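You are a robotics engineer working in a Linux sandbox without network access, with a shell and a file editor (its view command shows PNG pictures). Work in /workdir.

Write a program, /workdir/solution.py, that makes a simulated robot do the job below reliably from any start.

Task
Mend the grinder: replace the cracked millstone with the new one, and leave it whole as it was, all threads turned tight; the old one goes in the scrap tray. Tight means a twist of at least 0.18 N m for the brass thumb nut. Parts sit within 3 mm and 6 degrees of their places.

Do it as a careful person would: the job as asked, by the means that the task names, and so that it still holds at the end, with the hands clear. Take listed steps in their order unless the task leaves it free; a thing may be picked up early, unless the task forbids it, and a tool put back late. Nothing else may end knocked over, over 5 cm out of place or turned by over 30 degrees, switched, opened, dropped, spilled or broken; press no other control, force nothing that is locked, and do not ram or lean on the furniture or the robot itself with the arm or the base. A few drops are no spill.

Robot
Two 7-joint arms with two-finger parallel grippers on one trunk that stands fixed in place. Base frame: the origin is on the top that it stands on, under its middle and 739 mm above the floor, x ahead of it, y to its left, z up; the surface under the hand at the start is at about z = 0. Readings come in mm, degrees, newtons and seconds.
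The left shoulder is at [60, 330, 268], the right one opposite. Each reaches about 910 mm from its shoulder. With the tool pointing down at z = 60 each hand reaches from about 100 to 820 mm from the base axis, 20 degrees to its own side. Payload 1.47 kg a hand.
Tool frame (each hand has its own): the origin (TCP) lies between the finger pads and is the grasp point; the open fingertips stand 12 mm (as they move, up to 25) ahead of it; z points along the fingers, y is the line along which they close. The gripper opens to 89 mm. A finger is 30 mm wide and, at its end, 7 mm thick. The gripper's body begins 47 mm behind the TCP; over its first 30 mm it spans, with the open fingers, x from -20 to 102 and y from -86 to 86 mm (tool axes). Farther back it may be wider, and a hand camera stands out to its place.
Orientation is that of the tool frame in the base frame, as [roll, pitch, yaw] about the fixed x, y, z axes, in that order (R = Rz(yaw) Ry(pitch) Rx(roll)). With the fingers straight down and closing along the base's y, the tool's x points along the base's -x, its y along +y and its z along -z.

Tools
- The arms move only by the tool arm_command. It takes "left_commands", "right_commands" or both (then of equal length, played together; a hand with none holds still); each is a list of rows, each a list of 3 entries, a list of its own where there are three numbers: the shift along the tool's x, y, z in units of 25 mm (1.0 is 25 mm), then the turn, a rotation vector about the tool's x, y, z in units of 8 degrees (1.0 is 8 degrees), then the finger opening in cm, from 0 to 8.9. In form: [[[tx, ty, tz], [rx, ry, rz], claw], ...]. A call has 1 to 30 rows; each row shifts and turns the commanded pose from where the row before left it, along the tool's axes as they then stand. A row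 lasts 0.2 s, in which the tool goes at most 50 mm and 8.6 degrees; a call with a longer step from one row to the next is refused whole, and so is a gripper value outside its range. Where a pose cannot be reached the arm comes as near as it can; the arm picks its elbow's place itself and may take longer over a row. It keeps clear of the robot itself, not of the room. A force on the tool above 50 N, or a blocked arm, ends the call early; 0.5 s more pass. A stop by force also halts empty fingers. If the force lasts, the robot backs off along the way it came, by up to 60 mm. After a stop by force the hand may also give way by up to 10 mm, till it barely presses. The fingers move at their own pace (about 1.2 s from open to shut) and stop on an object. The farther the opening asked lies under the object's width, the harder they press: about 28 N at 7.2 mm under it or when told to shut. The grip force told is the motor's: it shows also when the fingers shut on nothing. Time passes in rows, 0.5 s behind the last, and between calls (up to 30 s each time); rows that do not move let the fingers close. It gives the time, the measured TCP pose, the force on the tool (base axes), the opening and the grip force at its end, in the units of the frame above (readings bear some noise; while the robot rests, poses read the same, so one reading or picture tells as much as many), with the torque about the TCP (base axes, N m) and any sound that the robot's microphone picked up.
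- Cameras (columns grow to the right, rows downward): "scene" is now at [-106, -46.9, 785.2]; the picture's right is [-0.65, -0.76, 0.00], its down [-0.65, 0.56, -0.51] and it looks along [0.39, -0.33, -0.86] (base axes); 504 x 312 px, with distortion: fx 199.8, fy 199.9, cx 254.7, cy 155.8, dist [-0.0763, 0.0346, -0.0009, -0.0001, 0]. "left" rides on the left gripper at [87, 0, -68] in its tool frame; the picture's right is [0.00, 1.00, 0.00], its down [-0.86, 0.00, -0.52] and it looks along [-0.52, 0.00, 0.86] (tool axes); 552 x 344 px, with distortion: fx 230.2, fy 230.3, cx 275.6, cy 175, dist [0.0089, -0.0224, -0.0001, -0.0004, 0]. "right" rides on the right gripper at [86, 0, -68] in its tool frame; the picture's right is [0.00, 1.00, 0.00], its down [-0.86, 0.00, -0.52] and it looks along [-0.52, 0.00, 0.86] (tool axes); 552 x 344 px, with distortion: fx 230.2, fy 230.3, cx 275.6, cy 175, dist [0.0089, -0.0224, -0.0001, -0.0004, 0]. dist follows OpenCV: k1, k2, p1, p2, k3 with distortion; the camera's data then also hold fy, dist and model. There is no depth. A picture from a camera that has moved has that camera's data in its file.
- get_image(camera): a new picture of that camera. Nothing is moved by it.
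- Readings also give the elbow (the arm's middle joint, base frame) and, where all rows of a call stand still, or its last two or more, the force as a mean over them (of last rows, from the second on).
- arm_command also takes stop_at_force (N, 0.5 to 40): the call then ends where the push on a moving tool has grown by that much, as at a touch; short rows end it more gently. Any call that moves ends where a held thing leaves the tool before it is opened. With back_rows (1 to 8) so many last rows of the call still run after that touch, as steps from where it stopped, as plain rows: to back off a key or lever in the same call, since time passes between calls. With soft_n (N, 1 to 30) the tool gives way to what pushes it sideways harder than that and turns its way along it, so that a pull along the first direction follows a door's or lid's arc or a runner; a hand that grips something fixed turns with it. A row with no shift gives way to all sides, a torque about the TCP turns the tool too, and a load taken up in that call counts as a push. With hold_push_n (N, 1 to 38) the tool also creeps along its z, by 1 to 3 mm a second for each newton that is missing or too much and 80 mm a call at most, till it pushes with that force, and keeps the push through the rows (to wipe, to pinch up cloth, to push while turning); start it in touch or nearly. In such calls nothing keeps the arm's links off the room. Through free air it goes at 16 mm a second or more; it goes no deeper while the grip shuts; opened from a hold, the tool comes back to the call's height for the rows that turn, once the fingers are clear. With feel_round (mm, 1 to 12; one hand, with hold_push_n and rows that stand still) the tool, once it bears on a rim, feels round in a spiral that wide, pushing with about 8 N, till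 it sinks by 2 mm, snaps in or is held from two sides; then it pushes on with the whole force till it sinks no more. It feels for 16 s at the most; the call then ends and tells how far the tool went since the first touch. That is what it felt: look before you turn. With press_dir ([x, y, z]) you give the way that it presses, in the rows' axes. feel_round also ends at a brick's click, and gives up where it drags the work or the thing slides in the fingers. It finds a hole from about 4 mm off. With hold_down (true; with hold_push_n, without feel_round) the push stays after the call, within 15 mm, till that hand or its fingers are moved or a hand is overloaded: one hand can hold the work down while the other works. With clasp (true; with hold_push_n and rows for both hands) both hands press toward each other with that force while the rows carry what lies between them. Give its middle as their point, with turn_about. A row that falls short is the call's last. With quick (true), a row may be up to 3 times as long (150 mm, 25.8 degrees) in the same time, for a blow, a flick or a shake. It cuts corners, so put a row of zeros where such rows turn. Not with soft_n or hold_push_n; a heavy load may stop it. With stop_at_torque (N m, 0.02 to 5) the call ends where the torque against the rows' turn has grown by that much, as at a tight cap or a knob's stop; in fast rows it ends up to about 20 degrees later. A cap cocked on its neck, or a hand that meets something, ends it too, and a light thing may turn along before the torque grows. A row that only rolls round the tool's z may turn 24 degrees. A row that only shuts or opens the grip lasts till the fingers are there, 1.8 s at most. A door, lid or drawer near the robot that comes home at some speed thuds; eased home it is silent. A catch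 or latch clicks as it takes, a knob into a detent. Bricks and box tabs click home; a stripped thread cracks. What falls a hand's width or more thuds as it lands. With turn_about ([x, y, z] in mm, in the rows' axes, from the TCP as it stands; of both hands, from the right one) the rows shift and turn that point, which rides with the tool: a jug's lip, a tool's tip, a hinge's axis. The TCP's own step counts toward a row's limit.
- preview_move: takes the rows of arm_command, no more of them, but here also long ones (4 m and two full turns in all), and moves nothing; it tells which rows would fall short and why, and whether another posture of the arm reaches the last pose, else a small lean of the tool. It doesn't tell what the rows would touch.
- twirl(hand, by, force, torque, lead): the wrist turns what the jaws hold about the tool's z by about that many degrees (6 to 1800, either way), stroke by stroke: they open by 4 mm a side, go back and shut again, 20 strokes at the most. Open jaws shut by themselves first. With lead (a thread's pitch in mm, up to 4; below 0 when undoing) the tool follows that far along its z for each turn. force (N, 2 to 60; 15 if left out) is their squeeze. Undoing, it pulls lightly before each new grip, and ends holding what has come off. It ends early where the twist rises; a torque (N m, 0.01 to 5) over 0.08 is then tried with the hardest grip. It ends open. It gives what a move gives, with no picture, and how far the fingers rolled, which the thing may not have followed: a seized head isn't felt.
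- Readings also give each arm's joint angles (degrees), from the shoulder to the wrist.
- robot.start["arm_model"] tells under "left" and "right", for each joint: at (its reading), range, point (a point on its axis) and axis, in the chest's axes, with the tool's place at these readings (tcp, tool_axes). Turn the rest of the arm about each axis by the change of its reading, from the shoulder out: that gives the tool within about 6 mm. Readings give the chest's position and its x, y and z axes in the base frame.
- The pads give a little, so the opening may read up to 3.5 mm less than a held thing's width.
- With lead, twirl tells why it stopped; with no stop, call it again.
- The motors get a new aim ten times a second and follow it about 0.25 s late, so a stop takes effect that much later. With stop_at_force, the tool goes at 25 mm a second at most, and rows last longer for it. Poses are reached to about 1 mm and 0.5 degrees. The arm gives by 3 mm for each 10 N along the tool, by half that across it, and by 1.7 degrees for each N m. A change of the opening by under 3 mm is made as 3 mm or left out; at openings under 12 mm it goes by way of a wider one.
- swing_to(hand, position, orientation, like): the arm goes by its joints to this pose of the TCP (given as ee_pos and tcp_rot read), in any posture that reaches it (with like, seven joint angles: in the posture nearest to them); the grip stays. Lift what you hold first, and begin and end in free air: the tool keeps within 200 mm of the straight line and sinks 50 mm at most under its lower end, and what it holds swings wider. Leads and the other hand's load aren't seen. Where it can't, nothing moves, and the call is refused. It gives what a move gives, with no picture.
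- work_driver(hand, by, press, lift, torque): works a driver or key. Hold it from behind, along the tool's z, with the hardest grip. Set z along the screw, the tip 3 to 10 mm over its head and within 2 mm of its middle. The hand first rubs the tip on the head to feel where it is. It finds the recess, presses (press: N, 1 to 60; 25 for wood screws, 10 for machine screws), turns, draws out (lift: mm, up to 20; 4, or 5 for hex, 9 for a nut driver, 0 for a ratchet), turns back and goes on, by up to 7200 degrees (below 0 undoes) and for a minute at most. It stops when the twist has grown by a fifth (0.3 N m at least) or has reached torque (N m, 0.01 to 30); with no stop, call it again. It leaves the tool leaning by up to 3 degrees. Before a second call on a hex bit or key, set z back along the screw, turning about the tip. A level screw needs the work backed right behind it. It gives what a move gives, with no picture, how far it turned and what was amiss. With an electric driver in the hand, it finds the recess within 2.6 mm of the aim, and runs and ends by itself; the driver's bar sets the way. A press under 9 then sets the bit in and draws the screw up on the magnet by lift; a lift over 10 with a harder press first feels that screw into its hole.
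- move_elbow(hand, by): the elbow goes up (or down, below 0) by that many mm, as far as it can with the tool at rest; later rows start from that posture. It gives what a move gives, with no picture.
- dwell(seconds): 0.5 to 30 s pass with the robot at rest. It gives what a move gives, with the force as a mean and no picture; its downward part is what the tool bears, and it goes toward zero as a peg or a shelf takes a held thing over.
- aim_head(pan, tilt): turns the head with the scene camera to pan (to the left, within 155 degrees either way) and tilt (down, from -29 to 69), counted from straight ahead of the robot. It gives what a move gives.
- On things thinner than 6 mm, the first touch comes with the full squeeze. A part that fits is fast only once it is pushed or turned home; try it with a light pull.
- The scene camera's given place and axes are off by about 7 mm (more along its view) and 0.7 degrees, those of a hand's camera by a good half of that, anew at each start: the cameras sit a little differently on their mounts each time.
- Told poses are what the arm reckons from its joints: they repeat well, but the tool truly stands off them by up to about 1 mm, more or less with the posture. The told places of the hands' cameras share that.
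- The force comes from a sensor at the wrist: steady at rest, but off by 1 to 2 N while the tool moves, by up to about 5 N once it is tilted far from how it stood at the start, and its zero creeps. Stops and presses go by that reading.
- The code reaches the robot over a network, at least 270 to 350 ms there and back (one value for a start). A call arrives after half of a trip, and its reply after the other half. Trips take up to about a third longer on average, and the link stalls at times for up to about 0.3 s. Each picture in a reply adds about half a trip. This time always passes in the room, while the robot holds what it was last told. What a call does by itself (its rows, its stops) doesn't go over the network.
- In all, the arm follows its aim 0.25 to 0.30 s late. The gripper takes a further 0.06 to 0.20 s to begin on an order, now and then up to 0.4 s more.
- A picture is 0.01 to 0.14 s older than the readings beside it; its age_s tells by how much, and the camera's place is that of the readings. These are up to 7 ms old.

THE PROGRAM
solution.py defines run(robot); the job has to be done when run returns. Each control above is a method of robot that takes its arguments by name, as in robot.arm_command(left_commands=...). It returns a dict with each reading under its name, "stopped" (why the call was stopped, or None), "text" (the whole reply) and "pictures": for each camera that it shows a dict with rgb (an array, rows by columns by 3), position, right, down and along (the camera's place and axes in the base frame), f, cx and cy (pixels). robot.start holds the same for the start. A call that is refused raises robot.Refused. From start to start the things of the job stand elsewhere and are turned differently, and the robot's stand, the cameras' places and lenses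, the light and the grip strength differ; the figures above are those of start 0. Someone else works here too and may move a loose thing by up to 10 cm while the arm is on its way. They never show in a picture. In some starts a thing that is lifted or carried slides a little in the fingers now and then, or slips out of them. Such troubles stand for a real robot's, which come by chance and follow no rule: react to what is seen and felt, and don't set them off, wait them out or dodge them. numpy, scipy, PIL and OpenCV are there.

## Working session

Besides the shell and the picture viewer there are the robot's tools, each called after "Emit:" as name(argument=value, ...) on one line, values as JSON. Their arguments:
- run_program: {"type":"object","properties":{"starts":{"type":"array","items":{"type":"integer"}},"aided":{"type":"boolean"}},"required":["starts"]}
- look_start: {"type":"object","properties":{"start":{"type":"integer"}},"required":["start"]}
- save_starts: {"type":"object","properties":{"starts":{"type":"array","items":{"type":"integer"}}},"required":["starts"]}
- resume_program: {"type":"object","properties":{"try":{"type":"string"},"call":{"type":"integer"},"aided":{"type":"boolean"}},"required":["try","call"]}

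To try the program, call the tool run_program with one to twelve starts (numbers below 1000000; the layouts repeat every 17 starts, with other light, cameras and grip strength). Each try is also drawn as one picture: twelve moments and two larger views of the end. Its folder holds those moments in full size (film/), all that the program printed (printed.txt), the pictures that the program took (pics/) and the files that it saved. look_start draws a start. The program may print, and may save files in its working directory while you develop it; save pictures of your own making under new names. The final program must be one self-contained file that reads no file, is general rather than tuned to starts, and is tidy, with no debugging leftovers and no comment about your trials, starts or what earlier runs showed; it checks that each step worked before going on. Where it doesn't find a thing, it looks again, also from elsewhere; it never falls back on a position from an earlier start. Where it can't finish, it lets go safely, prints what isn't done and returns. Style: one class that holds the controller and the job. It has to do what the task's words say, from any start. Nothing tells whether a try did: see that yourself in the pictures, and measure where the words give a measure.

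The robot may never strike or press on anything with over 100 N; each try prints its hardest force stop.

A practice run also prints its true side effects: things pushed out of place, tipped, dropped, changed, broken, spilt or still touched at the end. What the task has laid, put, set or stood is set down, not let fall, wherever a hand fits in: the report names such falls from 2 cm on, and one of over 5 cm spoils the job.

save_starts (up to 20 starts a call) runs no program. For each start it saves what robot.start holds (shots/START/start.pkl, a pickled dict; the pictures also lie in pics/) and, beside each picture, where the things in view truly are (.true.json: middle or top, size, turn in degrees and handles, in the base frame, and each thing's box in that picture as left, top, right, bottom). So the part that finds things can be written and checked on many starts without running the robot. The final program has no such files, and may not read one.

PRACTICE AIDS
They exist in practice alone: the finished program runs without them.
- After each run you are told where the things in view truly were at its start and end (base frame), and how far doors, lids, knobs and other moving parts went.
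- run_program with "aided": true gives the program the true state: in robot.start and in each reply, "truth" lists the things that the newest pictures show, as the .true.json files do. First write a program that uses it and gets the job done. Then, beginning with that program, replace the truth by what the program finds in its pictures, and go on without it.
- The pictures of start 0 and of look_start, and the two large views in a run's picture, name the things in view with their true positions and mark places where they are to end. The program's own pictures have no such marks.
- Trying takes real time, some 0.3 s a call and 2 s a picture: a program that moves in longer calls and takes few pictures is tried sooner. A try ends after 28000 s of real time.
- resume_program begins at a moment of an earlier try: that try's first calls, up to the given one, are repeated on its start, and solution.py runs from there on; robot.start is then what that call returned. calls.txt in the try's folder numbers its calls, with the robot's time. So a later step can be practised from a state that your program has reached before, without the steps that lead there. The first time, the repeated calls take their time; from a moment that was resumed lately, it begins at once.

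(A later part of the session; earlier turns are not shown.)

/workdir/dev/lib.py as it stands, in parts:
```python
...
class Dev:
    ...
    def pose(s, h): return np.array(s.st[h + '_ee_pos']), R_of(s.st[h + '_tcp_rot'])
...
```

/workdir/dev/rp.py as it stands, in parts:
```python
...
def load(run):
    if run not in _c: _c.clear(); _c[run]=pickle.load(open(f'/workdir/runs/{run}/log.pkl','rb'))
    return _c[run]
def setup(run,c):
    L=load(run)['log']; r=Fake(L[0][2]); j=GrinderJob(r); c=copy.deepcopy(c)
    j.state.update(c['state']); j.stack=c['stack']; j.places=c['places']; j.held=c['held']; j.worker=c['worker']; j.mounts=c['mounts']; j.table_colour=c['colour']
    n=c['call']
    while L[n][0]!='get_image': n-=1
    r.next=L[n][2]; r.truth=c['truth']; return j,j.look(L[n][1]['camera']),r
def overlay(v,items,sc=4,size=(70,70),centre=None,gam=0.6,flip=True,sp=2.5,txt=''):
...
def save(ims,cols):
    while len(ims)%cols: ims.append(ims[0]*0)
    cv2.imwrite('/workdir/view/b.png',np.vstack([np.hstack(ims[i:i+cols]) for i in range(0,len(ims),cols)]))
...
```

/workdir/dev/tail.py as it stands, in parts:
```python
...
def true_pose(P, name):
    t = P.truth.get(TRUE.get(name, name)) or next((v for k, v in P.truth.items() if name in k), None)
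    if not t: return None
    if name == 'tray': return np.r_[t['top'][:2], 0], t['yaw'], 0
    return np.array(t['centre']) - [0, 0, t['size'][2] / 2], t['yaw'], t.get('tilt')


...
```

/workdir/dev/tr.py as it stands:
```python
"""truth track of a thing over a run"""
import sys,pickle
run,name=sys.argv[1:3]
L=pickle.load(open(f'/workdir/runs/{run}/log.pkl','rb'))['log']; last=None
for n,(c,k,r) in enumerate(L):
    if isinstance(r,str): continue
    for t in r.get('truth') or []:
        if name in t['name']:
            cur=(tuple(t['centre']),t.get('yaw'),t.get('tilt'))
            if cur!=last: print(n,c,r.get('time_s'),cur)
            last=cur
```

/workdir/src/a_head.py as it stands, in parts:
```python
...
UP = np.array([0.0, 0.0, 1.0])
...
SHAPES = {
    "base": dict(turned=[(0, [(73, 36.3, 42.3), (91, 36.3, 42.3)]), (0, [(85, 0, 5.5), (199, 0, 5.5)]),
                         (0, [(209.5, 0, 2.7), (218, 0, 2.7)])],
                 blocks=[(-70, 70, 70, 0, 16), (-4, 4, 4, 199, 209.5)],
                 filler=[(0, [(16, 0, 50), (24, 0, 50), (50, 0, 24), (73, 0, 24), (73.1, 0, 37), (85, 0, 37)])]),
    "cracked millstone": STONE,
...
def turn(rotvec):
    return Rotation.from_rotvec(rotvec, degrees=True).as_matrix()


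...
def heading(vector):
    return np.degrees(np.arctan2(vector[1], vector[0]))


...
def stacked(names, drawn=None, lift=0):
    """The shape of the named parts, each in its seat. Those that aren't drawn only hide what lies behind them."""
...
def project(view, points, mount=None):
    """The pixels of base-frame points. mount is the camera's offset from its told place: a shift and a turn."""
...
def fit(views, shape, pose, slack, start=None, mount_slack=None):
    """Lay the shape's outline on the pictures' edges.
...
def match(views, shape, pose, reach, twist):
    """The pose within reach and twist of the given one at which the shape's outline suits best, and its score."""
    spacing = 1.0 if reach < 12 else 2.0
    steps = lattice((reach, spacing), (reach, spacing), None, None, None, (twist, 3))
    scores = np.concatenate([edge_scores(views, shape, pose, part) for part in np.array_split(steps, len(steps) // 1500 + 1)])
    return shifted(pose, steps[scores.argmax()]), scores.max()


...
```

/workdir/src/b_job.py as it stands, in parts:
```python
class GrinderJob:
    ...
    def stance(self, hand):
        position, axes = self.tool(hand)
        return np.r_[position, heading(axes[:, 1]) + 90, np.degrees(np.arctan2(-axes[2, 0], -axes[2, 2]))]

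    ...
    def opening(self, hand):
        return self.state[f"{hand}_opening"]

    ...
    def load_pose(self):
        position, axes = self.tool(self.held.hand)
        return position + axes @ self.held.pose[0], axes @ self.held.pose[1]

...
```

```bash
cd /workdir && python dev/tr.py 018_start6 cracked | tail -8; n=$(grep -n -m1 '!!' runs/018_start6/log.txt | cut -d: -f1); sed -n $((n-8)),$((n+4))p runs/018_start6/log.txt | cut -c1-250; python - <<'E'
import pickle
for r in ('018_start2','018_start6'):
    L=pickle.load(open(f'/workdir/runs/{r}/log.pkl','rb'))['log']
    for n,(c,k,rep) in enumerate(L):
        if not isinstance(rep,str) and 'left the tool' in (rep.get('stopped') or ''): print(r,n,rep['stopped'],[l for l in rep['text'].split('\n') if 'sound' in l.lower()], [k for k in rep if 'sound' in k])
E
```

```text
143 get_image None ((255.0, -130.0, 94.0), -90.0, 0)
174 arm_command 402.9 ((254.0, -131.0, 139.0), -90.0, 0)
176 arm_command 405.2 ((255.0, -129.0, 94.0), -89.0, 0)
  = locate_mounted cracked millstone at [ 255.7 -129.6   84.4] yaw -90.6 tilt 0.0 ERR [ 0.7 -0.3 -0.6] true yaw -90.0 tilt 0 {'fit': 0.72}  0.0s
  #172 398s cmd r n=11 stop_at_force=4.0 [ 255.6 -129.   120.5] [45.7 37.9 -0.2] F [ 2.3  0.1 -0.3] Tz -0.13 op 79.6 
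  #173 400s cmd r n=1 [ 255.9 -128.8  120.6] [45.7 38.2 -0.2] F [ 2.4 -0.2 -0.3] Tz -0.15 op 56.0 
  > withdraw 268.34309985989825
    #174 403s cmd r n=10 stop_at_force=12 [ 255.2 -129.5  165.5] [45.7 38.2 -0.2] F [ 2.1  0.1 -1.8] Tz -0.12 op 56.0 
    #175 pic right
    = locate_base base at [ 255.6 -129.5   -0.4] yaw -90.5 tilt 0.0 ERR [ 0.7 -0.1 -0.4] true yaw -90.0 tilt 0 {'match': 0.71, 'fit': 0.67}  0.1s
    #176 405s cmd r n=21 stop_at_force=12 [ 255.5 -129.1  187. ] [45.7 38.   0.4] F [ 2.1  0.2 -0.7] Tz -0.13 op 35.6 STOP stopped in row 5 (right hand): the held thing left the tool;
    !! withdraw LookupError('the cracked millstone slipped out of the fingers') 
  !! take_off LookupError('the cracked millstone slipped out of the fingers') 
> back_off
  #177 407s cmd r n=1 [ 255.6 -128.9  187.2] [45.7 37.9  0.4] F [ 2.   0.2 -0.7] Tz -0.13 op 49.6 
  #178 411s cmd r n=16 stop_at_force=15 [ 255.4 -129.3  262.6] [45.7 37.9 -0.2] F [ 2.2  0.1 -0.3] Tz -0.14 op 49.6 
018_start2 113 stopped in row 19 (right hand): the held thing left the tool; the commanded pose is now the measured one [] []
018_start6 176 stopped in row 5 (right hand): the held thing left the tool; the commanded pose is now the measured one [] []
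```

```bash
cd /workdir && python - <<'E'
import pickle,glob,re
for r in sorted(glob.glob('runs/01[678]_start*')):
    L=pickle.load(open(f'{r}/log.pkl','rb'))['log']
    for n,(c,k,rep) in enumerate(L):
        if isinstance(rep,str): print(r,n,'REF',rep[:150]); continue
        if c=='arm_command':
            ex=[l for l in rep['text'].split('\n') if l and not l.startswith(('left_', 'right_', 'chest', 'head', 'time_s', 'truth','stopped'))]
            ex=[l for l in ex if not re.match(r'(Executed|executed)',l) or 'reach' in l or 'clear' in l]
            h='left' if 'left_commands' in k else 'right'
            if any('reach' in l or 'clear' in l or 'short' in l or 'robot' in l for l in ex): print(r[5:],n,h,rep[h+'_ee_pos'],rep[h+'_joint angles'],ex)
E
n=$(grep -n -m1 '!!' runs/018_start9/log.txt | cut -d: -f1); sed -n $((n-4)),$((n+24))p runs/018_start9/log.txt | cut -c1-200
```

```text
runs/016_start1 6 REF row 18 steps farther than a row can; nothing moved
017_start8 142 left [256.2, -173.5, 110.0] [59.2, 74.5, 5.5, 22.9, 14.4, 125.4, 27.4] ['left hand out of reach, approached as far as the arm can: row 3 (row 3: the arm is stretched; short by 9.0 mm and 2.0 degrees)', "left joints allow a turn about the tool's z of: [210.0, -150.0]"]
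017_start8 143 left [256.1, -173.5, 109.7] [59.2, 74.5, 5.5, 23.0, 14.3, 125.4, 27.4] ['left hand out of reach, approached as far as the arm can: row 1 (row 1: the arm is stretched; short by 6.0 mm and 2.0 degrees)', "left joints allow a turn about the tool's z of: [210.0, -150.0]"]
018_start2 167 right [34.7, 141.7, 290.6] [62.8, 7.3, 14.5, 102.8, 32.7, 86.2, 61.0] ['right hand out of reach, approached as far as the arm can: row 7 (row 7: the arm would meet the other arm; short by 10.0 mm and 1.0 degrees)', "right joints allow a turn about the tool's z of: [110.0, -230.0]"]
018_start2 168 right [34.2, 141.9, 290.2] [62.8, 7.7, 14.5, 102.4, 32.7, 86.6, 61.2] ['right hand out of reach, approached as far as the arm can: row 5 (row 5: the arm would meet the other arm; short by 3.0 mm and 0.0 degrees)', "right joints allow a turn about the tool's z of: [110.0, -110.0]"]
018_start2 169 right [34.2, 141.9, 290.2] [62.8, 7.7, 14.5, 102.4, 32.7, 86.6, 61.2] ['right hand out of reach, approached as far as the arm can: row 5 (row 5: the arm would meet the other arm; short by 3.0 mm and 0.0 degrees)', "right joints allow a turn about the tool's z of: [110.0, -110.0]"]
018_start9 183 right [578.5, 6.0, 368.6] [56.9, 52.6, -36.4, 26.8, -10.3, 109.4, -89.0] ['right hand out of reach, approached as far as the arm can: row 11 (row 11: the arm is stretched; short by 11.0 mm and 2.0 degrees)', "right joints allow a turn about the tool's z of: [270.0, -90.0]"]
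    #178 431s cmd r n=16 [ 336.8 -266.4  329.7] [13.  38.1 -0.1] F [-0.2 -1.2 -1.2] Tz -0.11 op 56.7 
    #179 435s cmd r n=15 [ 357.2 -364.4  110.6] [-7.1 37.7  0.2] F [ 0.3 -1.5 -1.2] Tz -0.13 op 56.7 
    #180 pic right
    = locate_load cracked millstone at [ 356.8 -364.4   74.8] yaw -7.1 tilt 0.4 ERR [ 0.8 -0.3  0.8] true yaw -107.0 tilt 0 {'fit': 0.67} off [21.6 -0.1 28.6] 0.1s
    !! locate LookupError("the tray isn't where it was") {'match': 0.73, 'fit': 0.79}
    !! set_down LookupError("the tray isn't where it was") 
  !! scrap LookupError("the tray isn't where it was") 
> back_off
> regain
  #181 pic right
  > park
    > set_down
      #182 445s cmd r n=24 [ 519.3 -204.7  371. ] [61.9 37.7 -0.1] F [-1.1 -1.  -1.7] Tz 0.04 op 56.7 
      #183 449s cmd r n=23 [578.5   6.  368.6] [117.9  37.9   0.1] F [-0.4 -0.2 -2.1] Tz 0.04 op 56.7 
      !! set_down LookupError('the right hand was stopped on its way: the arm fell short') 
    !! park LookupError('the right hand was stopped on its way: the arm fell short') 
  !! regain LookupError('the right hand was stopped on its way: the arm fell short') 
> back_off
> regain
  #184 pic right
  > park
    > set_down
      #185 456s cmd r n=22 [580.5  40.3 106.2] [125.   38.1   0.3] F [-0.3  0.2 -1.9] Tz 0.0 op 56.7 
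      #186 pic right
      = locate_load cracked millstone at [580.6  38.9  70.4] yaw 125.0 tilt 0.2 ERR [ 1.  -0.2  1.4] true yaw 25.0 tilt 0 {'fit': 0.76} off [21.2 -0.9 28.9] 0.0s
      #187 458s cmd r n=3 [579.4  41.3  65.8] [125.5  38.2  -0.2] F [-0.4  0.1 -2.1] Tz 0.02 op 56.7 
      #188 462s cmd r n=29 stop_at_force=2 [580.   41.8  36.5] [125.5  38.    0.2] F [-0.4 -0.2 -1. ] Tz 0.01 op 56.7 STOP stopped in row 15 (right hand): the force on the tool change
      #189 464s cmd r n=1 [580.   41.9  36.5] [125.5  38.    0.2] F [-0.3  0.1 -1.3] Tz 0.01 op 72.3 
      #190 466s cmd r n=5 [580.5  41.7 105.8] [125.5  38.2  -0.2] F [-0.3 -0.1 -1.4] Tz 0.03 op 72.3 
```

```bash
cd /workdir && cat > dev/st.py <<'E'
"""ERR statistics from logs: st.py glob"""
import sys,re,glob,numpy as np,collections
np.set_printoptions(precision=1,suppress=True)
D=collections.defaultdict(list)
for pat in sys.argv[1:]:
  for f in sorted(glob.glob(f'/workdir/runs/{pat}*/log.txt')):
    stack=[]; lean=0;z=0
    for l in open(f):
        d=(len(l)-len(l.lstrip()))//2; l=l.strip()
        if l.startswith('>'): stack=stack[:d]+[l.split()[1]]
        m=re.match(r'#\d+ \d+s .*?\[([^\]]*)\] \[([^\]]*)\]',l)
        if m: lean=float(m[2].split()[1]); z=float(m[1].split()[2])
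        m=re.match(r'= (locate\w*) (.*?) at .*ERR \[([^\]]*)\]',l)
        if m: D[(m[1][7:],m[2][-9:],(stack[:d] or ['-'])[-1],'lean' if lean>20 else 'top','hi' if z>240 else 'lo')].append(np.array(m[3].split(),float))
for k in sorted(D):
    a=np.array(D[k]); print(*k,len(a),np.median(a,0),a.std(0))
E
python dev/st.py 017 018
```

```text
 cover pick lean lo 2 [ 0.9 -0.3  0.5] [0.8 0.1 0.3]
 cover set_down lean lo 9 [0.7 0.  0.6] [0.5 0.4 0.4]
 crank pick top lo 2 [0.3 0.1 0.2] [0.1 0.5 0. ]
 crank set_down top lo 9 [0.4 0.2 0.2] [0.8 0.3 0.3]
 hopper pick lean lo 2 [ 0.5 -0.3  0.1] [0.5 0.4 0.4]
 hopper set_down lean lo 9 [0.2 0.1 0. ] [0.5 0.4 0.4]
 millstone pick lean lo 7 [ 0.2  0.1 -0.6] [0.6 0.8 0.5]
 millstone set_down lean lo 5 [-2.9  0.  -2.8] [1.7 0.6 1.3]
 ner stone pick lean lo 4 [ 1.3 -0.2 -0.4] [1.3 0.2 0.3]
 ner stone set_down lean lo 8 [ 1.   0.2 -0.3] [0.8 0.4 0.2]
 nut pick top lo 2 [ 1.1 -0.2  0. ] [0.6 0.1 0.1]
 nut set_down top lo 12 [0.6 0.  0. ] [0.5 0.5 0.1]
 tray set_down lean lo 6 [-0.8  0.3 -0.7] [0.9 0.3 0.2]
base base put_on lean hi 15 [ 1.1  0.2 -0.3] [0.3 0.6 0.3]
base base put_on top hi 3 [ 0.5 -0.7  0. ] [0.4 0.5 0.2]
base base release_seated lean lo 10 [ 0.9  0.1 -0.1] [0.4 0.7 0.3]
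base base release_seated top hi 2 [ 0.8 -0.4  0.1] [0.3 0.5 0.1]
base base run_down top hi 1 [-0.1  0.1  0.1] [0. 0. 0.]
base base take_off lean hi 36 [0.7 0.1 0.2] [0.7 0.6 0.3]
base base take_off lean lo 36 [0.9 0.  0.1] [0.7 0.6 0.3]
base base take_off top hi 24 [0.1 0.  0.3] [0.6 0.6 0.3]
base base withdraw lean hi 4 [0.5 0.4 0.4] [0.5 0.6 0.2]
base base withdraw lean lo 32 [ 0.8  0.  -0.2] [0.7 0.5 0.3]
base base withdraw top hi 27 [0.1 0.  0.3] [0.7 0.6 0.3]
load cover put_on lean hi 2 [ 0.8 -0.5  0.1] [0.6 0.2 0.1]
load cover set_down lean lo 9 [ 0.4 -0.2 -0.2] [0.6 0.3 0.7]
load crank put_on top hi 2 [-0.1  0.1 -0.7] [0.2 0.2 0.2]
load crank set_down top lo 11 [ 0.8 -0.1  0. ] [1.1 0.5 2. ]
load hopper put_on lean hi 2 [-0.  -0.3  0.2] [0.6 0.6 0.2]
load hopper set_down lean lo 10 [0.3 0.1 0.2] [1.2 0.5 0.5]
load millstone put_on lean hi 5 [-0.2  0.2 -0.2] [0.8 0.2 0.3]
load millstone set_down lean lo 8 [ 0.9 -0.1  0.4] [0.9 0.7 0.5]
load ner stone put_on lean hi 6 [-1.  -0.3 -0.3] [1.2 0.4 0.5]
load ner stone set_down lean lo 8 [1.4 0.1 0.3] [1.  0.3 0.3]
load nut put_on top hi 1 [ 0.3  0.2 -0.7] [0. 0. 0.]
load nut set_down top lo 12 [ 0.6  0.1 -0.2] [0.7 0.5 0.6]
mounted cover release_seated lean lo 2 [ 0.4 -0.2 -0. ] [1.1 0.8 0.6]
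mounted cover take_off lean lo 9 [0.8 0.  0.1] [0.7 0.4 0.2]
mounted crank release_seated top hi 2 [ 0.3  0.5 -0.7] [0.3 0.  0.2]
mounted crank take_off top hi 12 [ 0.2 -0.  -0.7] [0.8 0.5 1.2]
mounted hopper release_seated lean lo 2 [-0.1 -0.8  0.1] [0.5 0.5 0.4]
mounted hopper take_off lean lo 10 [0.3 0.  0.1] [0.6 0.5 0.4]
mounted millstone release_seated lean lo 4 [ 0.5  0.4 -0.6] [0.6 0.8 0.9]
mounted millstone take_off lean lo 8 [ 0.9  0.1 -0.1] [0.8 0.5 0.7]
mounted ner stone release_seated lean lo 2 [ 0.3 -0.2 -0.6] [0.4 0.5 0.4]
mounted ner stone take_off lean lo 9 [ 1.   0.1 -0.3] [0.8 0.4 0.4]
mounted nut run_down top hi 1 [ 0.1  0.3 -0.4] [0. 0. 0.]
mounted nut take_off top hi 12 [ 0.3 -0.1 -0.2] [0.7 0.6 0.4]
```

```bash
cd /workdir && cat > dev/sl.py <<'E'
"""true in-hand drift for each carry: sl.py globs"""
import sys,glob,pickle,numpy as np
from scipy.spatial.transform import Rotation as Ro
np.set_printoptions(precision=1,suppress=True,linewidth=200)
for pat in sys.argv[1:]:
  for r in sorted(glob.glob(f'/workdir/runs/{pat}*/log.pkl')):
    L=pickle.load(open(r,'rb'))['log']; cur=None; out=[]
    for n,(c,k,rep) in enumerate(L):
        if isinstance(rep,str) or c!='arm_command': continue
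        h='left' if 'left_commands' in k else 'right'; claw=k[h+'_commands'][-1][2]; op=rep[h+'_opening']
        p=np.array(rep[h+'_ee_pos']); R=Ro.from_euler('xyz',rep[h+'_tcp_rot'],degrees=True).as_matrix()
        T={t['name']:t for t in rep.get('truth') or [] if 'centre' in t and any(x in t['name'] for x in ('stone','nut','crank','hopper','cover'))}
        if claw==0 and op>10:
            if cur is None and T:
                w={'nut':27,'crank':20,'hopper':58,'cover':71,'stone':57}
                c2=[m for m in T if any(x in m and abs(op-v)<3.5 for x,v in w.items())]
                if not c2: continue
                name=min(c2,key=lambda m:np.linalg.norm(T[m]['centre']-p-R@[0,0,25])); cur=[name,[]]
            if cur and cur[0] in T:
                yaw=np.arctan2(R[1,1],R[0,1])+np.pi/2; Y=Ro.from_euler('z',yaw).as_matrix()
                cur[1].append((n,(np.array(T[cur[0]]['centre'])-p)@Y,T[cur[0]].get('tilt')))
        elif cur:
            a=np.array([x[1] for x in cur[1]]); t=[x[2] for x in cur[1]]
            if len(a)>2:
                d=a-a[0]
                if 'crank' in cur[0]: d=a-a[min(1,len(a)-1)]; d[0]=0; t[0]=0
                if np.abs(d).max()>2.2 or max(t)>2: out.append(f"{cur[0]} "+' '.join(f"#{x[0]}{y}t{x[2]}" for x,y in zip(cur[1],d) if np.abs(y).max()>2.2 or x[2]>2)[:260])
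            cur=None
    for o in out: print(r.split('/')[-2],o)
E
python dev/sl.py 016 017 018
```

```text
018_start6 cracked millstone #176[  1.2   0.6 -66.4]t0
018_start8 grinder crank #263[0.6 2.5 0.9]t0
```

```bash
cd /workdir && grep -A4 'put_on$' runs/018_start{3,7,8,16}/log.txt | grep -E 'pic|locate_load.*stone' | sed -E 's/ at \[.*ERR/ ERR/' | cut -c1-170 | grep -B1 stone
```

```text
runs/018_start3/log.txt-  #193 pic right
runs/018_start3/log.txt-  = locate_load new millstone ERR [-0.2  0.2 -0.2] true yaw -32.0 tilt 1 {'fit': 0.69} off [21.6 -0.2 29.6] 0.0s
runs/018_start7/log.txt-  #192 pic right
runs/018_start7/log.txt-  = locate_load new millstone ERR [-0.1  0.  -0.2] true yaw -3.0 tilt 0 {'fit': 0.59} off [21.9 -0.1 29.2] 0.0s
runs/018_start7/log.txt-  #209 pic right
runs/018_start7/log.txt-  = locate_load new millstone ERR [-1.2  0.2 -0.2] true yaw -3.0 tilt 0 {'fit': 0.68} off [22.1 -0.2 29.3] 0.0s
runs/018_start7/log.txt-  #235 pic right
runs/018_start7/log.txt-  = locate_load runner stone ERR [ 0.4 -0.5 -0.3] true yaw -45.0 tilt 0 {'fit': 0.67} off [17.9  0.1 24. ] 0.0s
--
runs/018_start8/log.txt-  #195 pic left
runs/018_start8/log.txt-  = locate_load new millstone ERR [0.8 0.3 0.6] true yaw 69.0 tilt 0 {'fit': 0.5} off [21.4  0.1 28.2] 0.1s
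runs/018_start8/log.txt-  #218 pic left
runs/018_start8/log.txt-  = locate_load runner stone ERR [1.8 0.3 0.8] true yaw 46.0 tilt 1 {'fit': 0.56} off [17.5  0.  23.5] 0.0s
--
runs/018_start16/log.txt-  #216 pic right
runs/018_start16/log.txt-  = locate_load new millstone ERR [-1.2  0.7  0.2] true yaw -115.0 tilt 0 {'fit': 0.77} off [21.4 -0.  28.9] 0.0s
--
runs/018_start16/log.txt-  #257 pic right
runs/018_start16/log.txt-  = locate_load runner stone ERR [-1.6 -0.  -0.6] true yaw -95.0 tilt 1 {'fit': 0.55} off [17.9 -0.  25. ] 0.0s
runs/018_start16/log.txt-  #274 pic right
runs/018_start16/log.txt-  = locate_load runner stone ERR [-0.8 -0.6 -0.6] true yaw -95.0 tilt 1 {'fit': 0.56} off [17.8 -0.1 24.8] 0.0s
runs/018_start16/log.txt-  #291 pic right
runs/018_start16/log.txt-  = locate_load runner stone ERR [-1.5 -0.1  0.3] true yaw -99.0 tilt 1 {'fit': 0.52} off [18.2  0.  25.1] 0.0s
```

```bash
cd /workdir && cat > dev/bias.py <<'E'
from rp import *
import glob
for pat in sys.argv[1:]:
 for r in sorted(glob.glob(f'/workdir/runs/{pat}*/log.pkl')):
    run=r.split('/')[-2]; D=load(run); L,C=D['log'],D['ctx']; out=[]; ins=[]
    def tool(rep,h): return np.array(rep[h+'_ee_pos']),Rotation.from_euler('xyz',rep[h+'_tcp_rot'],degrees=True).as_matrix()
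    for i,c in enumerate(C):
        h=c['worker']
        if 'result' not in c: continue
        if c['fn']=='locate_mounted' and c['args'][0] in ('hopper','cover','runner stone','cracked millstone') and i>2 and C[i-2]['fn']=='locate_base' and C[i-2]['held'] is None:
            nx=[d for d in C[i:i+5] if d['fn']=='locate_load' and 'result' in d and d['held'].name==c['args'][0]]
            if not nx: continue
            p,R=tool(L[c['call']+2][2],h); S=p+R@nx[0]['after']['held'].pose[0]; Y=turn((heading(R[:,1])+90)*UP)
            out.append(((S-C[i-2]['result'][1][0])@Y)[:2])
        if c['fn']=='locate_load' and i+1<len(C) and C[i+1]['fn']=='locate_base' and C[i+1]['call']==c['call'] and c['held'].name not in('nut','crank'):
            B=C[i+1]['result'][1][0]; es=[]
            for n in range(c['call']+1,len(L)):
                if L[n][0]!='arm_command' or L[n][1].get('stop_at_force')!=2: break
                rep=L[n][2]; p,R=tool(rep,h); Y=turn((heading(R[:,1])+90)*UP); S=p+R@c['after']['held'].pose[0]
                class P: truth={t['name']:t for t in rep.get('truth',[])}
                a,b=true_pose(P,c['held'].name),true_pose(P,'base')
                if a and b: es.append((((S-B)-(a[0]-b[0]))@Y)[:2])
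            if es: ins.append(f"{c['held'].name[:3]}x{len(es)} {np.mean(es,0)}")
    if out: print(run,h,'taught',*out,'mean',np.mean(out,0),'| needed',*ins)
E
cd dev && python bias.py 017 018
```

```text
017_start0 right taught [0.1 0.1] [-1.  -1.5] [-1.3  0. ] [-0.9  0.4] mean [-0.8 -0.2] | needed
017_start8 left taught [ 0.3 -0.5] mean [ 0.3 -0.5] | needed
018_start0 right taught [-0.  -0.2] [-0.6 -0.7] [0.1 0.1] [-0.1  1. ] mean [-0.1  0. ] | needed
018_start16 right taught [-0.3 -0. ] [ 0.  -0.4] [-0.3  0.1] [-0.6 -0. ] mean [-0.3 -0.1] | needed newx10 [-2.4 -0. ] runx14 [-2.8 -0.3] runx14 [-2.5 -0.4] runx14 [-2.5 -0.4] runx14 [-3.1 -0.6]
018_start2 right taught [-0.5  0.2] [-1.1  0.4] mean [-0.8  0.3] | needed
018_start3 right taught [-0.5  0.1] [-1.   0.1] [-0.3 -0.7] [-0.4 -0.1] mean [-0.6 -0.2] | needed newx5 [-1.7  0. ]
018_start6 right taught [-0.4  0.7] [-1.   1.1] [-0.3 -0.4] mean [-0.6  0.5] | needed
018_start7 right taught [-0.1 -0.8] [ 0.4 -0.5] [ 0.4 -0.7] [ 0.1 -0.3] mean [ 0.2 -0.6] | needed newx14 [-2.1 -0.4] newx14 [-2.  -0.3] runx2 [-0.8 -0.7] covx2 [-1.3 -0.4] hopx2 [-0.5 -1. ]
018_start8 left taught [ 0.2 -0.5] [-0.6 -0.9] [0.3 1. ] [-0.2  0.9] mean [-0.1  0.1] | needed newx12 [-0.2  1.9] runx9 [1.1 1.8] covx2 [-0.1  0.8] hopx2 [-0.5  0.7]
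018_start9 right taught [-0.5 -0.5] [ 0.3 -1.3] [-0.1 -0.5] [-0.7 -0.2] mean [-0.2 -0.6] | needed
```

```bash
cd /workdir && cat > dev/bias2.py <<'E'
from rp import *
run,lo,hi=sys.argv[1],int(sys.argv[2]),int(sys.argv[3]); D=load(run); L,C=D['log'],D['ctx']
held=None;B=None
for n in range(lo,hi):
    for c in C:
        if c['call']==n and 'result' in c:
            if c['fn']=='locate_load': held=c['after']['held']
            if c['fn']=='locate_base': B=c['result'][1][0]; print('   B',B)
    if L[n][0]!='arm_command': continue
    if held is None:
        held=[c for c in C if c['call']>=n and c['fn']=='locate_load'][0]['after']['held']
    rep=L[n][2]; h=held.hand; p=np.array(rep[h+'_ee_pos']); R=Rotation.from_euler('xyz',rep[h+'_tcp_rot'],degrees=True).as_matrix(); S=p+R@held.pose[0]
    class P: truth={t['name']:t for t in rep.get('truth',[])}
    a,b=true_pose(P,held.name),true_pose(P,'base')
    if a and b: print(n,'S',S,'true',a[0],a[2],'base',b[0][:2],'F',rep[h+'_ft_force'],'op',rep[h+'_opening'],'yaw',round(heading(R[:,1])+90),np.array(rep[h+'_joint angles']).round().astype(int) if n%6==0 else '')
E
cd dev && python bias2.py 018_start16 209 232;  python bias2.py 018_start16 183 194
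```

```text
210 S [199.3  17.3  68.5] true [202.  16.   0.] 0 base [155. 170.] F [-1.0, -0.9, 0.4] op 80.0 yaw -10 [ 51   8  -1 133  36  66  37]
212 S [201.8  17.2  -1.5] true [202.  16.   0.] 0 base [155. 170.] F [-0.7, -0.7, 0.4] op 80.0 yaw -10 
213 S [201.6  17.1  -1.2] true [203.  17.   0.] 0 base [155. 170.] F [-1.3, -0.7, 0.5] op 58.0 yaw -10 
214 S [201.7  16.9  70. ] true [203.  16.  71.] 0 base [155. 170.] F [-1.2, -1.1, -0.8] op 58.0 yaw -10 
215 S [157.6 172.8 232.2] true [158. 173. 233.] 0 base [155. 170.] F [-1.5, -1.3, 0.1] op 58.0 yaw 34 
   B [156.3 170.9  -0.2]
217 S [155.6 170.2 206.6] true [156. 171. 208.] 0 base [155. 170.] F [-1.2, -1.5, -0.4] op 58.0 yaw 34 
218 S [157.2 171.5 208.9] true [158. 172. 210.] 1 base [155. 170.] F [-1.3, -1.3, 1.3] op 58.0 yaw 34 
219 S [156.1 171.3 208.7] true [157. 172. 210.] 0 base [155. 170.] F [-1.6, -1.6, 1.1] op 58.0 yaw 34 
220 S [156.5 170.2 208.3] true [157. 171. 210.] 0 base [155. 170.] F [-1.9, -1.3, 0.7] op 58.0 yaw 34 
221 S [155.4 171.4 208.5] true [156. 172. 210.] 0 base [155. 170.] F [-1.2, -1.9, 1.3] op 58.0 yaw 34 
222 S [157.6 170.8 208.9] true [158. 171. 210.] 0 base [155. 170.] F [-1.3, -1.5, 1.5] op 58.0 yaw 34 [ 63  35   8  68  18 108  37]
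223 S [156.6 172.3 208.9] true [157. 173. 210.] 1 base [155. 170.] F [-1.3, -1.3, 1.3] op 58.0 yaw 34 
224 S [156.8 169.5 208.7] true [158. 170. 209.] 0 base [155. 170.] F [-1.6, -1.1, 1.5] op 58.0 yaw 34 
225 S [155.  169.8 165.4] true [156. 170. 166.] 0 base [155. 170.] F [-1.2, -1.0, -0.2] op 58.0 yaw 34 
226 S [155.2 169.8  84. ] true [156. 170.  85.] 0 base [155. 170.] F [-1.3, -1.2, 0.8] op 58.0 yaw 34 
227 S [155.2 169.8  83.9] true [156. 170.  85.] 0 base [155. 170.] F [-1.2, -1.4, 0.9] op 72.5 yaw 34 
228 S [155.4 169.5 129.2] true [156. 170.  85.] 0 base [155. 170.] F [-1.5, -1.2, 0.8] op 72.5 yaw 34 [63 36  8 79 17 96 34]
   B [156.2 170.8  -0.3]
230 S [156.1 169.4 232.2] true [156. 170.  85.] 0 base [155. 170.] F [-1.1, -1.3, 0.4] op 80.3 yaw 34 
192 S [157.4 171.6 239.6] true [ 249. -499.    0.] 0 base [155. 170.] F [-0.8, -1.3, 1.3] op 80.0 yaw 34 [ 66  35   3  64  21 112  38]
   B [156.5 171.2   0.4]
```

```bash
cd /workdir && cat > dev/bias3.py <<'E'
from rp import *
import glob
rows=[]
for pat in sys.argv[1:]:
 for r in sorted(glob.glob(f'/workdir/runs/{pat}*/log.pkl')):
    run=r.split('/')[-2]; D=load(run); L,C=D['log'],D['ctx']
    for i,c in enumerate(C):
        h=c['worker']
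        if 'result' in c and c['fn']=='locate_load' and i+1<len(C) and C[i+1]['fn']=='locate_base' and C[i+1]['call']==c['call']:
            j,v,_=setup(run,c); name=j.held.name; p0,R0=j.tool(h); Y=turn(j.stance(h)[3]*UP)
            es=[]
            for n in range(c['call']-1,len(L)):
                if L[n][0]=='get_image' and n==c['call']: continue
                if n>c['call'] and (L[n][0]!='arm_command' or L[n][1].get('stop_at_force')!=2) or len(es)>5: break
                rep=L[n][2]; p=np.array(rep[h+'_ee_pos']); R=Rotation.from_euler('xyz',rep[h+'_tcp_rot'],degrees=True).as_matrix()
                class P: truth={t['name']:t for t in rep.get('truth',[])}
                a,b=true_pose(P,name),true_pose(P,'base')
                off=c['after']['held'].pose
                if a and b: es.append((a[0]-b[0]-(R@off[1]@[37.5,0,0] if name=='crank' else 0))-(p+R@off[0]-p0-R0@off[0]))
            if not es: continue
            true=np.mean(es,0)
            S0=c['result'][1]; B0=C[i+1]['result'][1]
            S1=fit([v],SHAPES[name],S0,(5,2,5,0,0.3,0))[0]
            S2=fit([v],SHAPES[name],S0,(5,2,5,0.3,1,0))[0]
            sh=stacked(j.stack,['base'])
            def top(sl):
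                o,A=fit([v],stacked(j.stack,['base'],-205),(B0[0]+205*UP,B0[1]),sl)[0]; return o,A
            B1=top((3,3,3,0.2,0.2,1)); B2=top((3,3,3,1,1,1))
            f=lambda x:(x@Y)[:2]
            row=[f(S0[0]-B0[0]-true),f(S1[0]-S0[0]),f(S2[0]-S0[0]),f(B1[0]-B0[0]),f(B2[0]-B0[0]),f(S1[0]-B1[0]-true),f(S1[0]-B2[0]-true)]
            print(run,name[:4],len(es),'old',row[0],'dS',row[1],row[2],'dB',row[3],row[4],'tilt',np.degrees(f(B2[1][:,2])),'new',row[5],row[6])
E
cd dev && python bias3.py 017 018
```

```text
018_start16 new  6 old [-2.4 -0.2] dS [ 1.2 -0.3] [ 1.2 -0.3] dB [-0.1 -0.2] [ 0.2 -0.3] tilt [-0.1 -0.4] new [-1.1 -0.3] [-1.4 -0.2]
018_start16 runn 6 old [-2.9 -0.5] dS [2.1 0.5] [2.1 0.5] dB [ 0.8 -0.1] [ 0.1 -0.2] tilt [-0.2 -0.3] new [-1.6  0. ] [-0.9  0.2]
018_start16 runn 6 old [-2.6 -0.3] dS [2.  0.5] [2.  0.5] dB [0.9 0. ] [ 0.1 -0.2] tilt [-0.2 -0.3] new [-1.5  0.2] [-0.6  0.4]
018_start16 runn 6 old [-2.4 -0.3] dS [1.7 0.4] [1.7 0.4] dB [ 0.2 -0.1] [-0.1 -0.3] tilt [-0.2 -0.4] new [-0.8  0.2] [-0.5  0.3]
018_start16 runn 6 old [-2.9 -0.5] dS [2.2 0.5] [2.1 0.5] dB [ 0.5 -0. ] [-0.2 -0.2] tilt [-0.3 -0.3] new [-1.2  0. ] [-0.5  0.2]
018_start3 new  6 old [-1.7  0. ] dS [0.2 0. ] [0.1 0. ] dB [-0.7  0.3] [ 0.6 -0.4] tilt [ 0.2 -0.5] new [-0.8 -0.3] [-2.1  0.5]
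018_start7 new  6 old [-1.9 -0.4] dS [0.3 0.1] [0.4 0.1] dB [-0.7  0.1] [-0.9  0.2] tilt [-0.1  0.1] new [-0.9 -0.4] [-0.7 -0.5]
018_start7 new  6 old [-2.  -0.4] dS [-0.  0.] [0.1 0. ] dB [-0.1 -0.1] [-0.3 -0.8] tilt [-0.2 -0.4] new [-1.9 -0.3] [-1.7  0.5]
018_start7 runn 3 old [-0.7 -0.7] dS [-0.6  0.1] [-0.5  0.2] dB [ 0.3 -0.5] [-0.1 -0.7] tilt [-0.  -0.3] new [-1.7 -0.1] [-1.2  0.1]
018_start7 cove 3 old [-1.3 -0.6] dS [-0.3  0.1] [-0.4  0.1] dB [ 0.8 -0.6] [ 1.  -0.6] tilt [ 0.1 -0.3] new [-2.4  0. ] [-2.6  0. ]
018_start7 hopp 3 old [-0.3 -0.6] dS [0.1 0. ] [0.4 0. ] dB [ 0.5 -0.1] [ 1.  -0.1] tilt [-0.1  0.4] new [-0.8 -0.5] [-1.2 -0.5]
018_start7 cran 4 old [-0.1  0.8] dS [ 0.2 -0. ] [0.1 0. ] dB [-0.1  0. ] [-0.5 -0.1] tilt [-0.2 -0.1] new [0.2 0.8] [0.6 0.9]
018_start7 nut 2 old [-0.2  0.8] dS [-0.8  0. ] [-0.8  0. ] dB [-0.   0.1] [-0.4 -0.3] tilt [-0.2 -0.3] new [-1.   0.7] [-0.6  1.1]
018_start8 new  6 old [-0.2  1.8] dS [ 0.2 -1.4] [ 0.3 -1.4] dB [0.4 0.1] [0.3 0.1] tilt [-0.   0.1] new [-0.4  0.3] [-0.3  0.3]
018_start8 runn 6 old [1.2 1.9] dS [-0.6 -1.6] [-0.4 -1.6] dB [0.2 0.1] [0.5 0.2] tilt [0.1 0. ] new [0.4 0.3] [0.1 0.1]
018_start8 cove 3 old [0.1 0.6] dS [-0.1 -0.1] [-0.1 -0. ] dB [ 0.  -1.3] [-0.6 -1.3] tilt [-0.1 -0.2] new [0.  1.9] [0.7 1.9]
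018_start8 hopp 3 old [-0.4  0.6] dS [ 0.  -0.1] [ 0.  -0.1] dB [-0.   0.4] [0.1 0. ] tilt [-0.  -0.3] new [-0.4  0.1] [-0.5  0.5]
018_start8 cran 3 old [-0.8  0.3] dS [2.3 0. ] [2.3 0. ] dB [ 0.2 -0.1] [ 0.3 -0.2] tilt [ 0.1 -0.1] new [1.4 0.4] [1.2 0.6]
```

```bash
cd /workdir/dev && cat > t7.py <<'E'
from rp import *
ims=[]
for run,call in (('018_start8',195),('018_start8',218),('018_start16',257),('018_start7',209)):
    c=[c for c in load(run)['ctx'] if c['call']==call and c['fn']=='locate_load'][0]
    j,v,_=setup(run,c); S0=c['result'][1]; sh=SHAPES[j.held.name]
    S1=fit([v],sh,S0,(5,2,5,0,0.3,0))[0]
    ims.append(overlay(v,[(sh,S1),(sh,S0)],4,(90,65),gam=0.8,sp=4,txt=f'{run} {call}'))
save(ims,2)
E
python t7.py
```

```text
(no output)
```

View /workdir/view/b.png

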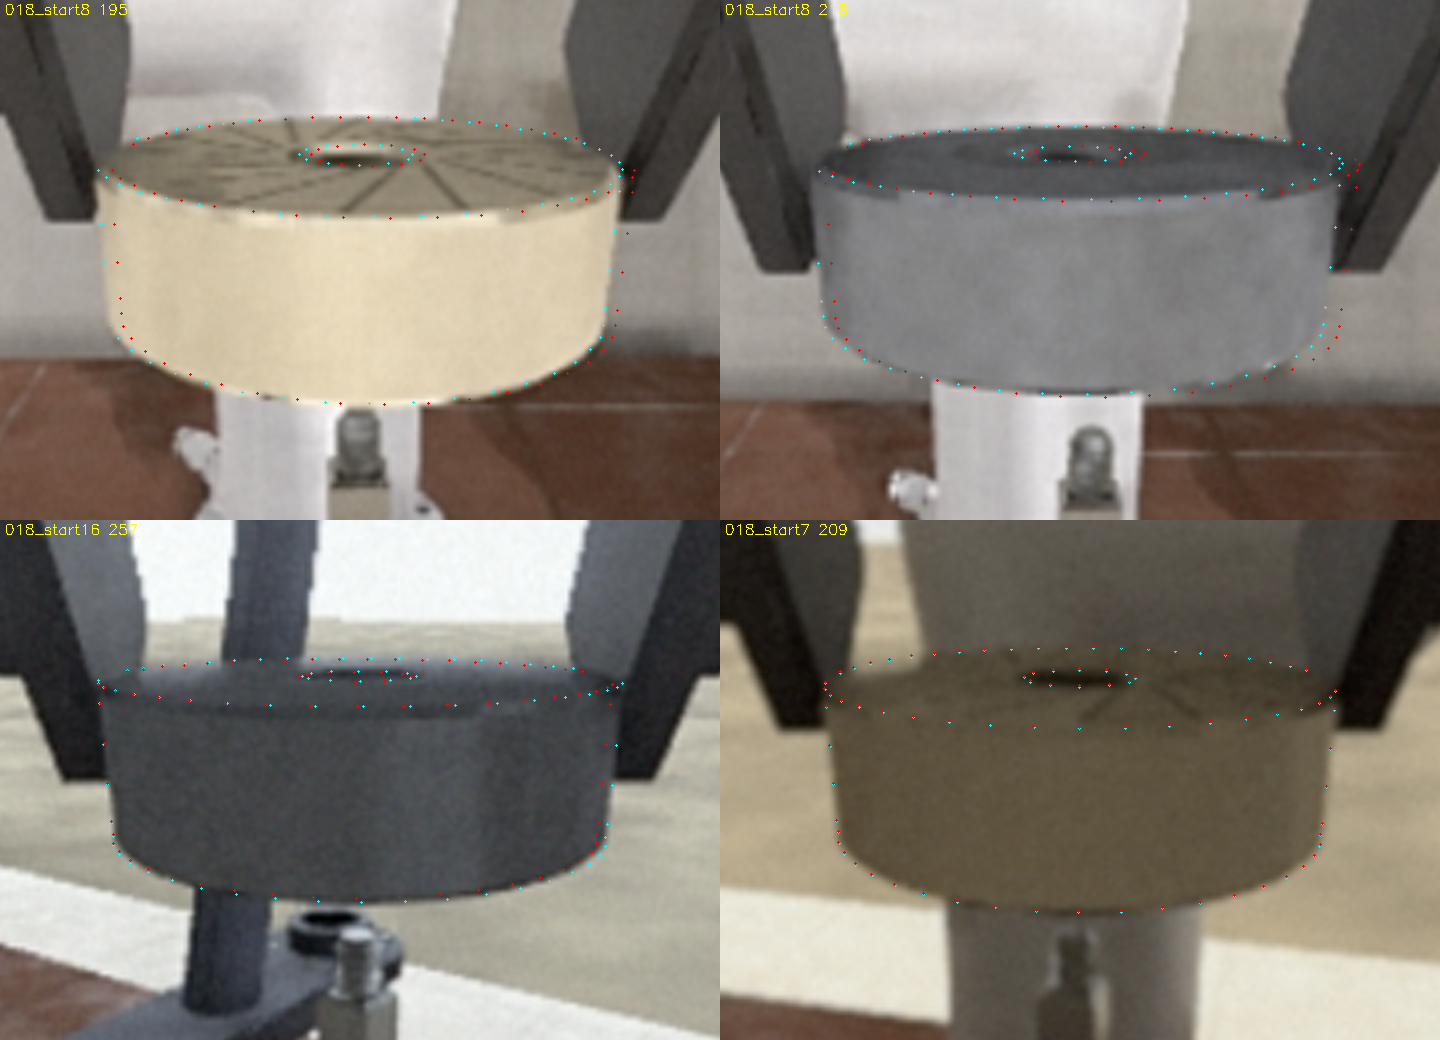

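```bash
cd /workdir/dev && python - <<'E'
from rp import *
ims=[]
for run in ('018_start8','018_start7'):
  C=load(run)['ctx']
  cs=[c for c in C if c['fn']=='locate_load' and c['held'].name in('nut','crank')]
  for c in cs[:5]:
    j,v,_=setup(run,c); S0=j.load_pose(); sh=SHAPES[j.held.name]
    S1=fit([v],sh,S0,(3,2,1,0,0.3,0))
    ims.append(overlay(v,[(sh,S1[0]),(sh,S0)],3.5,(51,51),gam=0.7,sp=3,txt=f'{run} {c["call"]} {S1[1]:.2f}',centre=project(v,S0[0]+[0,0,8])))
save(ims[:8],4)
E
```

```text
(no output)
```

View /workdir/view/b.png

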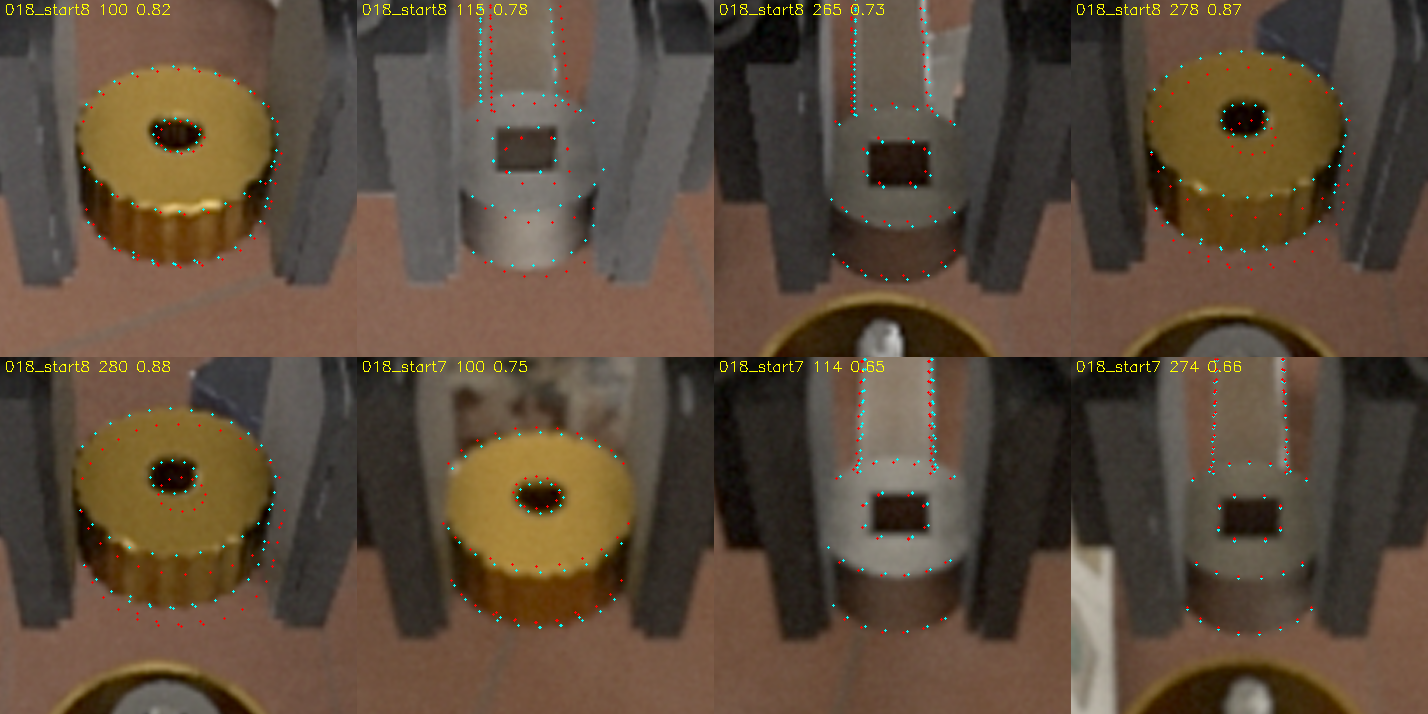

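```bash
cd /workdir/dev && cat > t8.py <<'E'
from rp import *
ims=[]
for run in ('018_start8','018_start7','018_start16','018_start0'):
    D=load(run); c=D['ctx'][0]; h=c['worker']; L=D['log']
    n=[n for n in range(6,len(L)) if L[n][0]=='get_image' and L[n][1]['camera']==h][1]
    c=dict(c,call=n,state=L[n-1][2]); j,v,_=setup(run,c); p,R=j.tool(h); w=j.opening(h)/2
    print(run,j.mounts[h],w)
    for s in (-1,1):
        pts=[]
        def seg(a,b): pts.extend(np.linspace(a,b,int(np.linalg.norm(np.subtract(a,b))/1.5)+2))
        for x in (15,-15): seg((x,s*w,12),(x,s*(w+7),12)); seg((x,s*w,12),(x,s*w,-25))
        seg((15,s*w,12),(-15,s*w,12)); seg((15,s*(w+7),12),(15,s*(w+7),-25))
        q=project(v,np.array(pts)@R.T+p); cen=project(v,p+R@[0,s*(w+4),-3]); sc=4;size=(45,60)
        M=np.array([[-sc,0,sc*(size[0]+cen[0])],[0,-sc,sc*(size[1]+cen[1])]],float)
        im=cv2.warpAffine((255*(v.rgb[...,::-1]/255.)**.6).astype(np.uint8),M,(2*sc*size[0],2*sc*size[1]),flags=cv2.INTER_CUBIC)
        for u in q@M[:,:2].T+M[:,2]: cv2.circle(im,(int(round(u[0])),int(round(u[1]))),1,(255,255,0),-1)
        ims.append(im)
save(ims,4)
E
python t8.py
```

```text
018_start8 [ 6.1  4.8  4.7 -0.2 -0.2  0.2] 44.45
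018_start7 [-0.3 -0.8  2.2 -0.2  0.4 -0.2] 44.35
018_start16 [ 1.1 -3.7  1.6 -0.1 -0.  -0.1] 44.35
018_start0 [1.8 2.2 4.  0.3 0.4 0. ] 44.35
```

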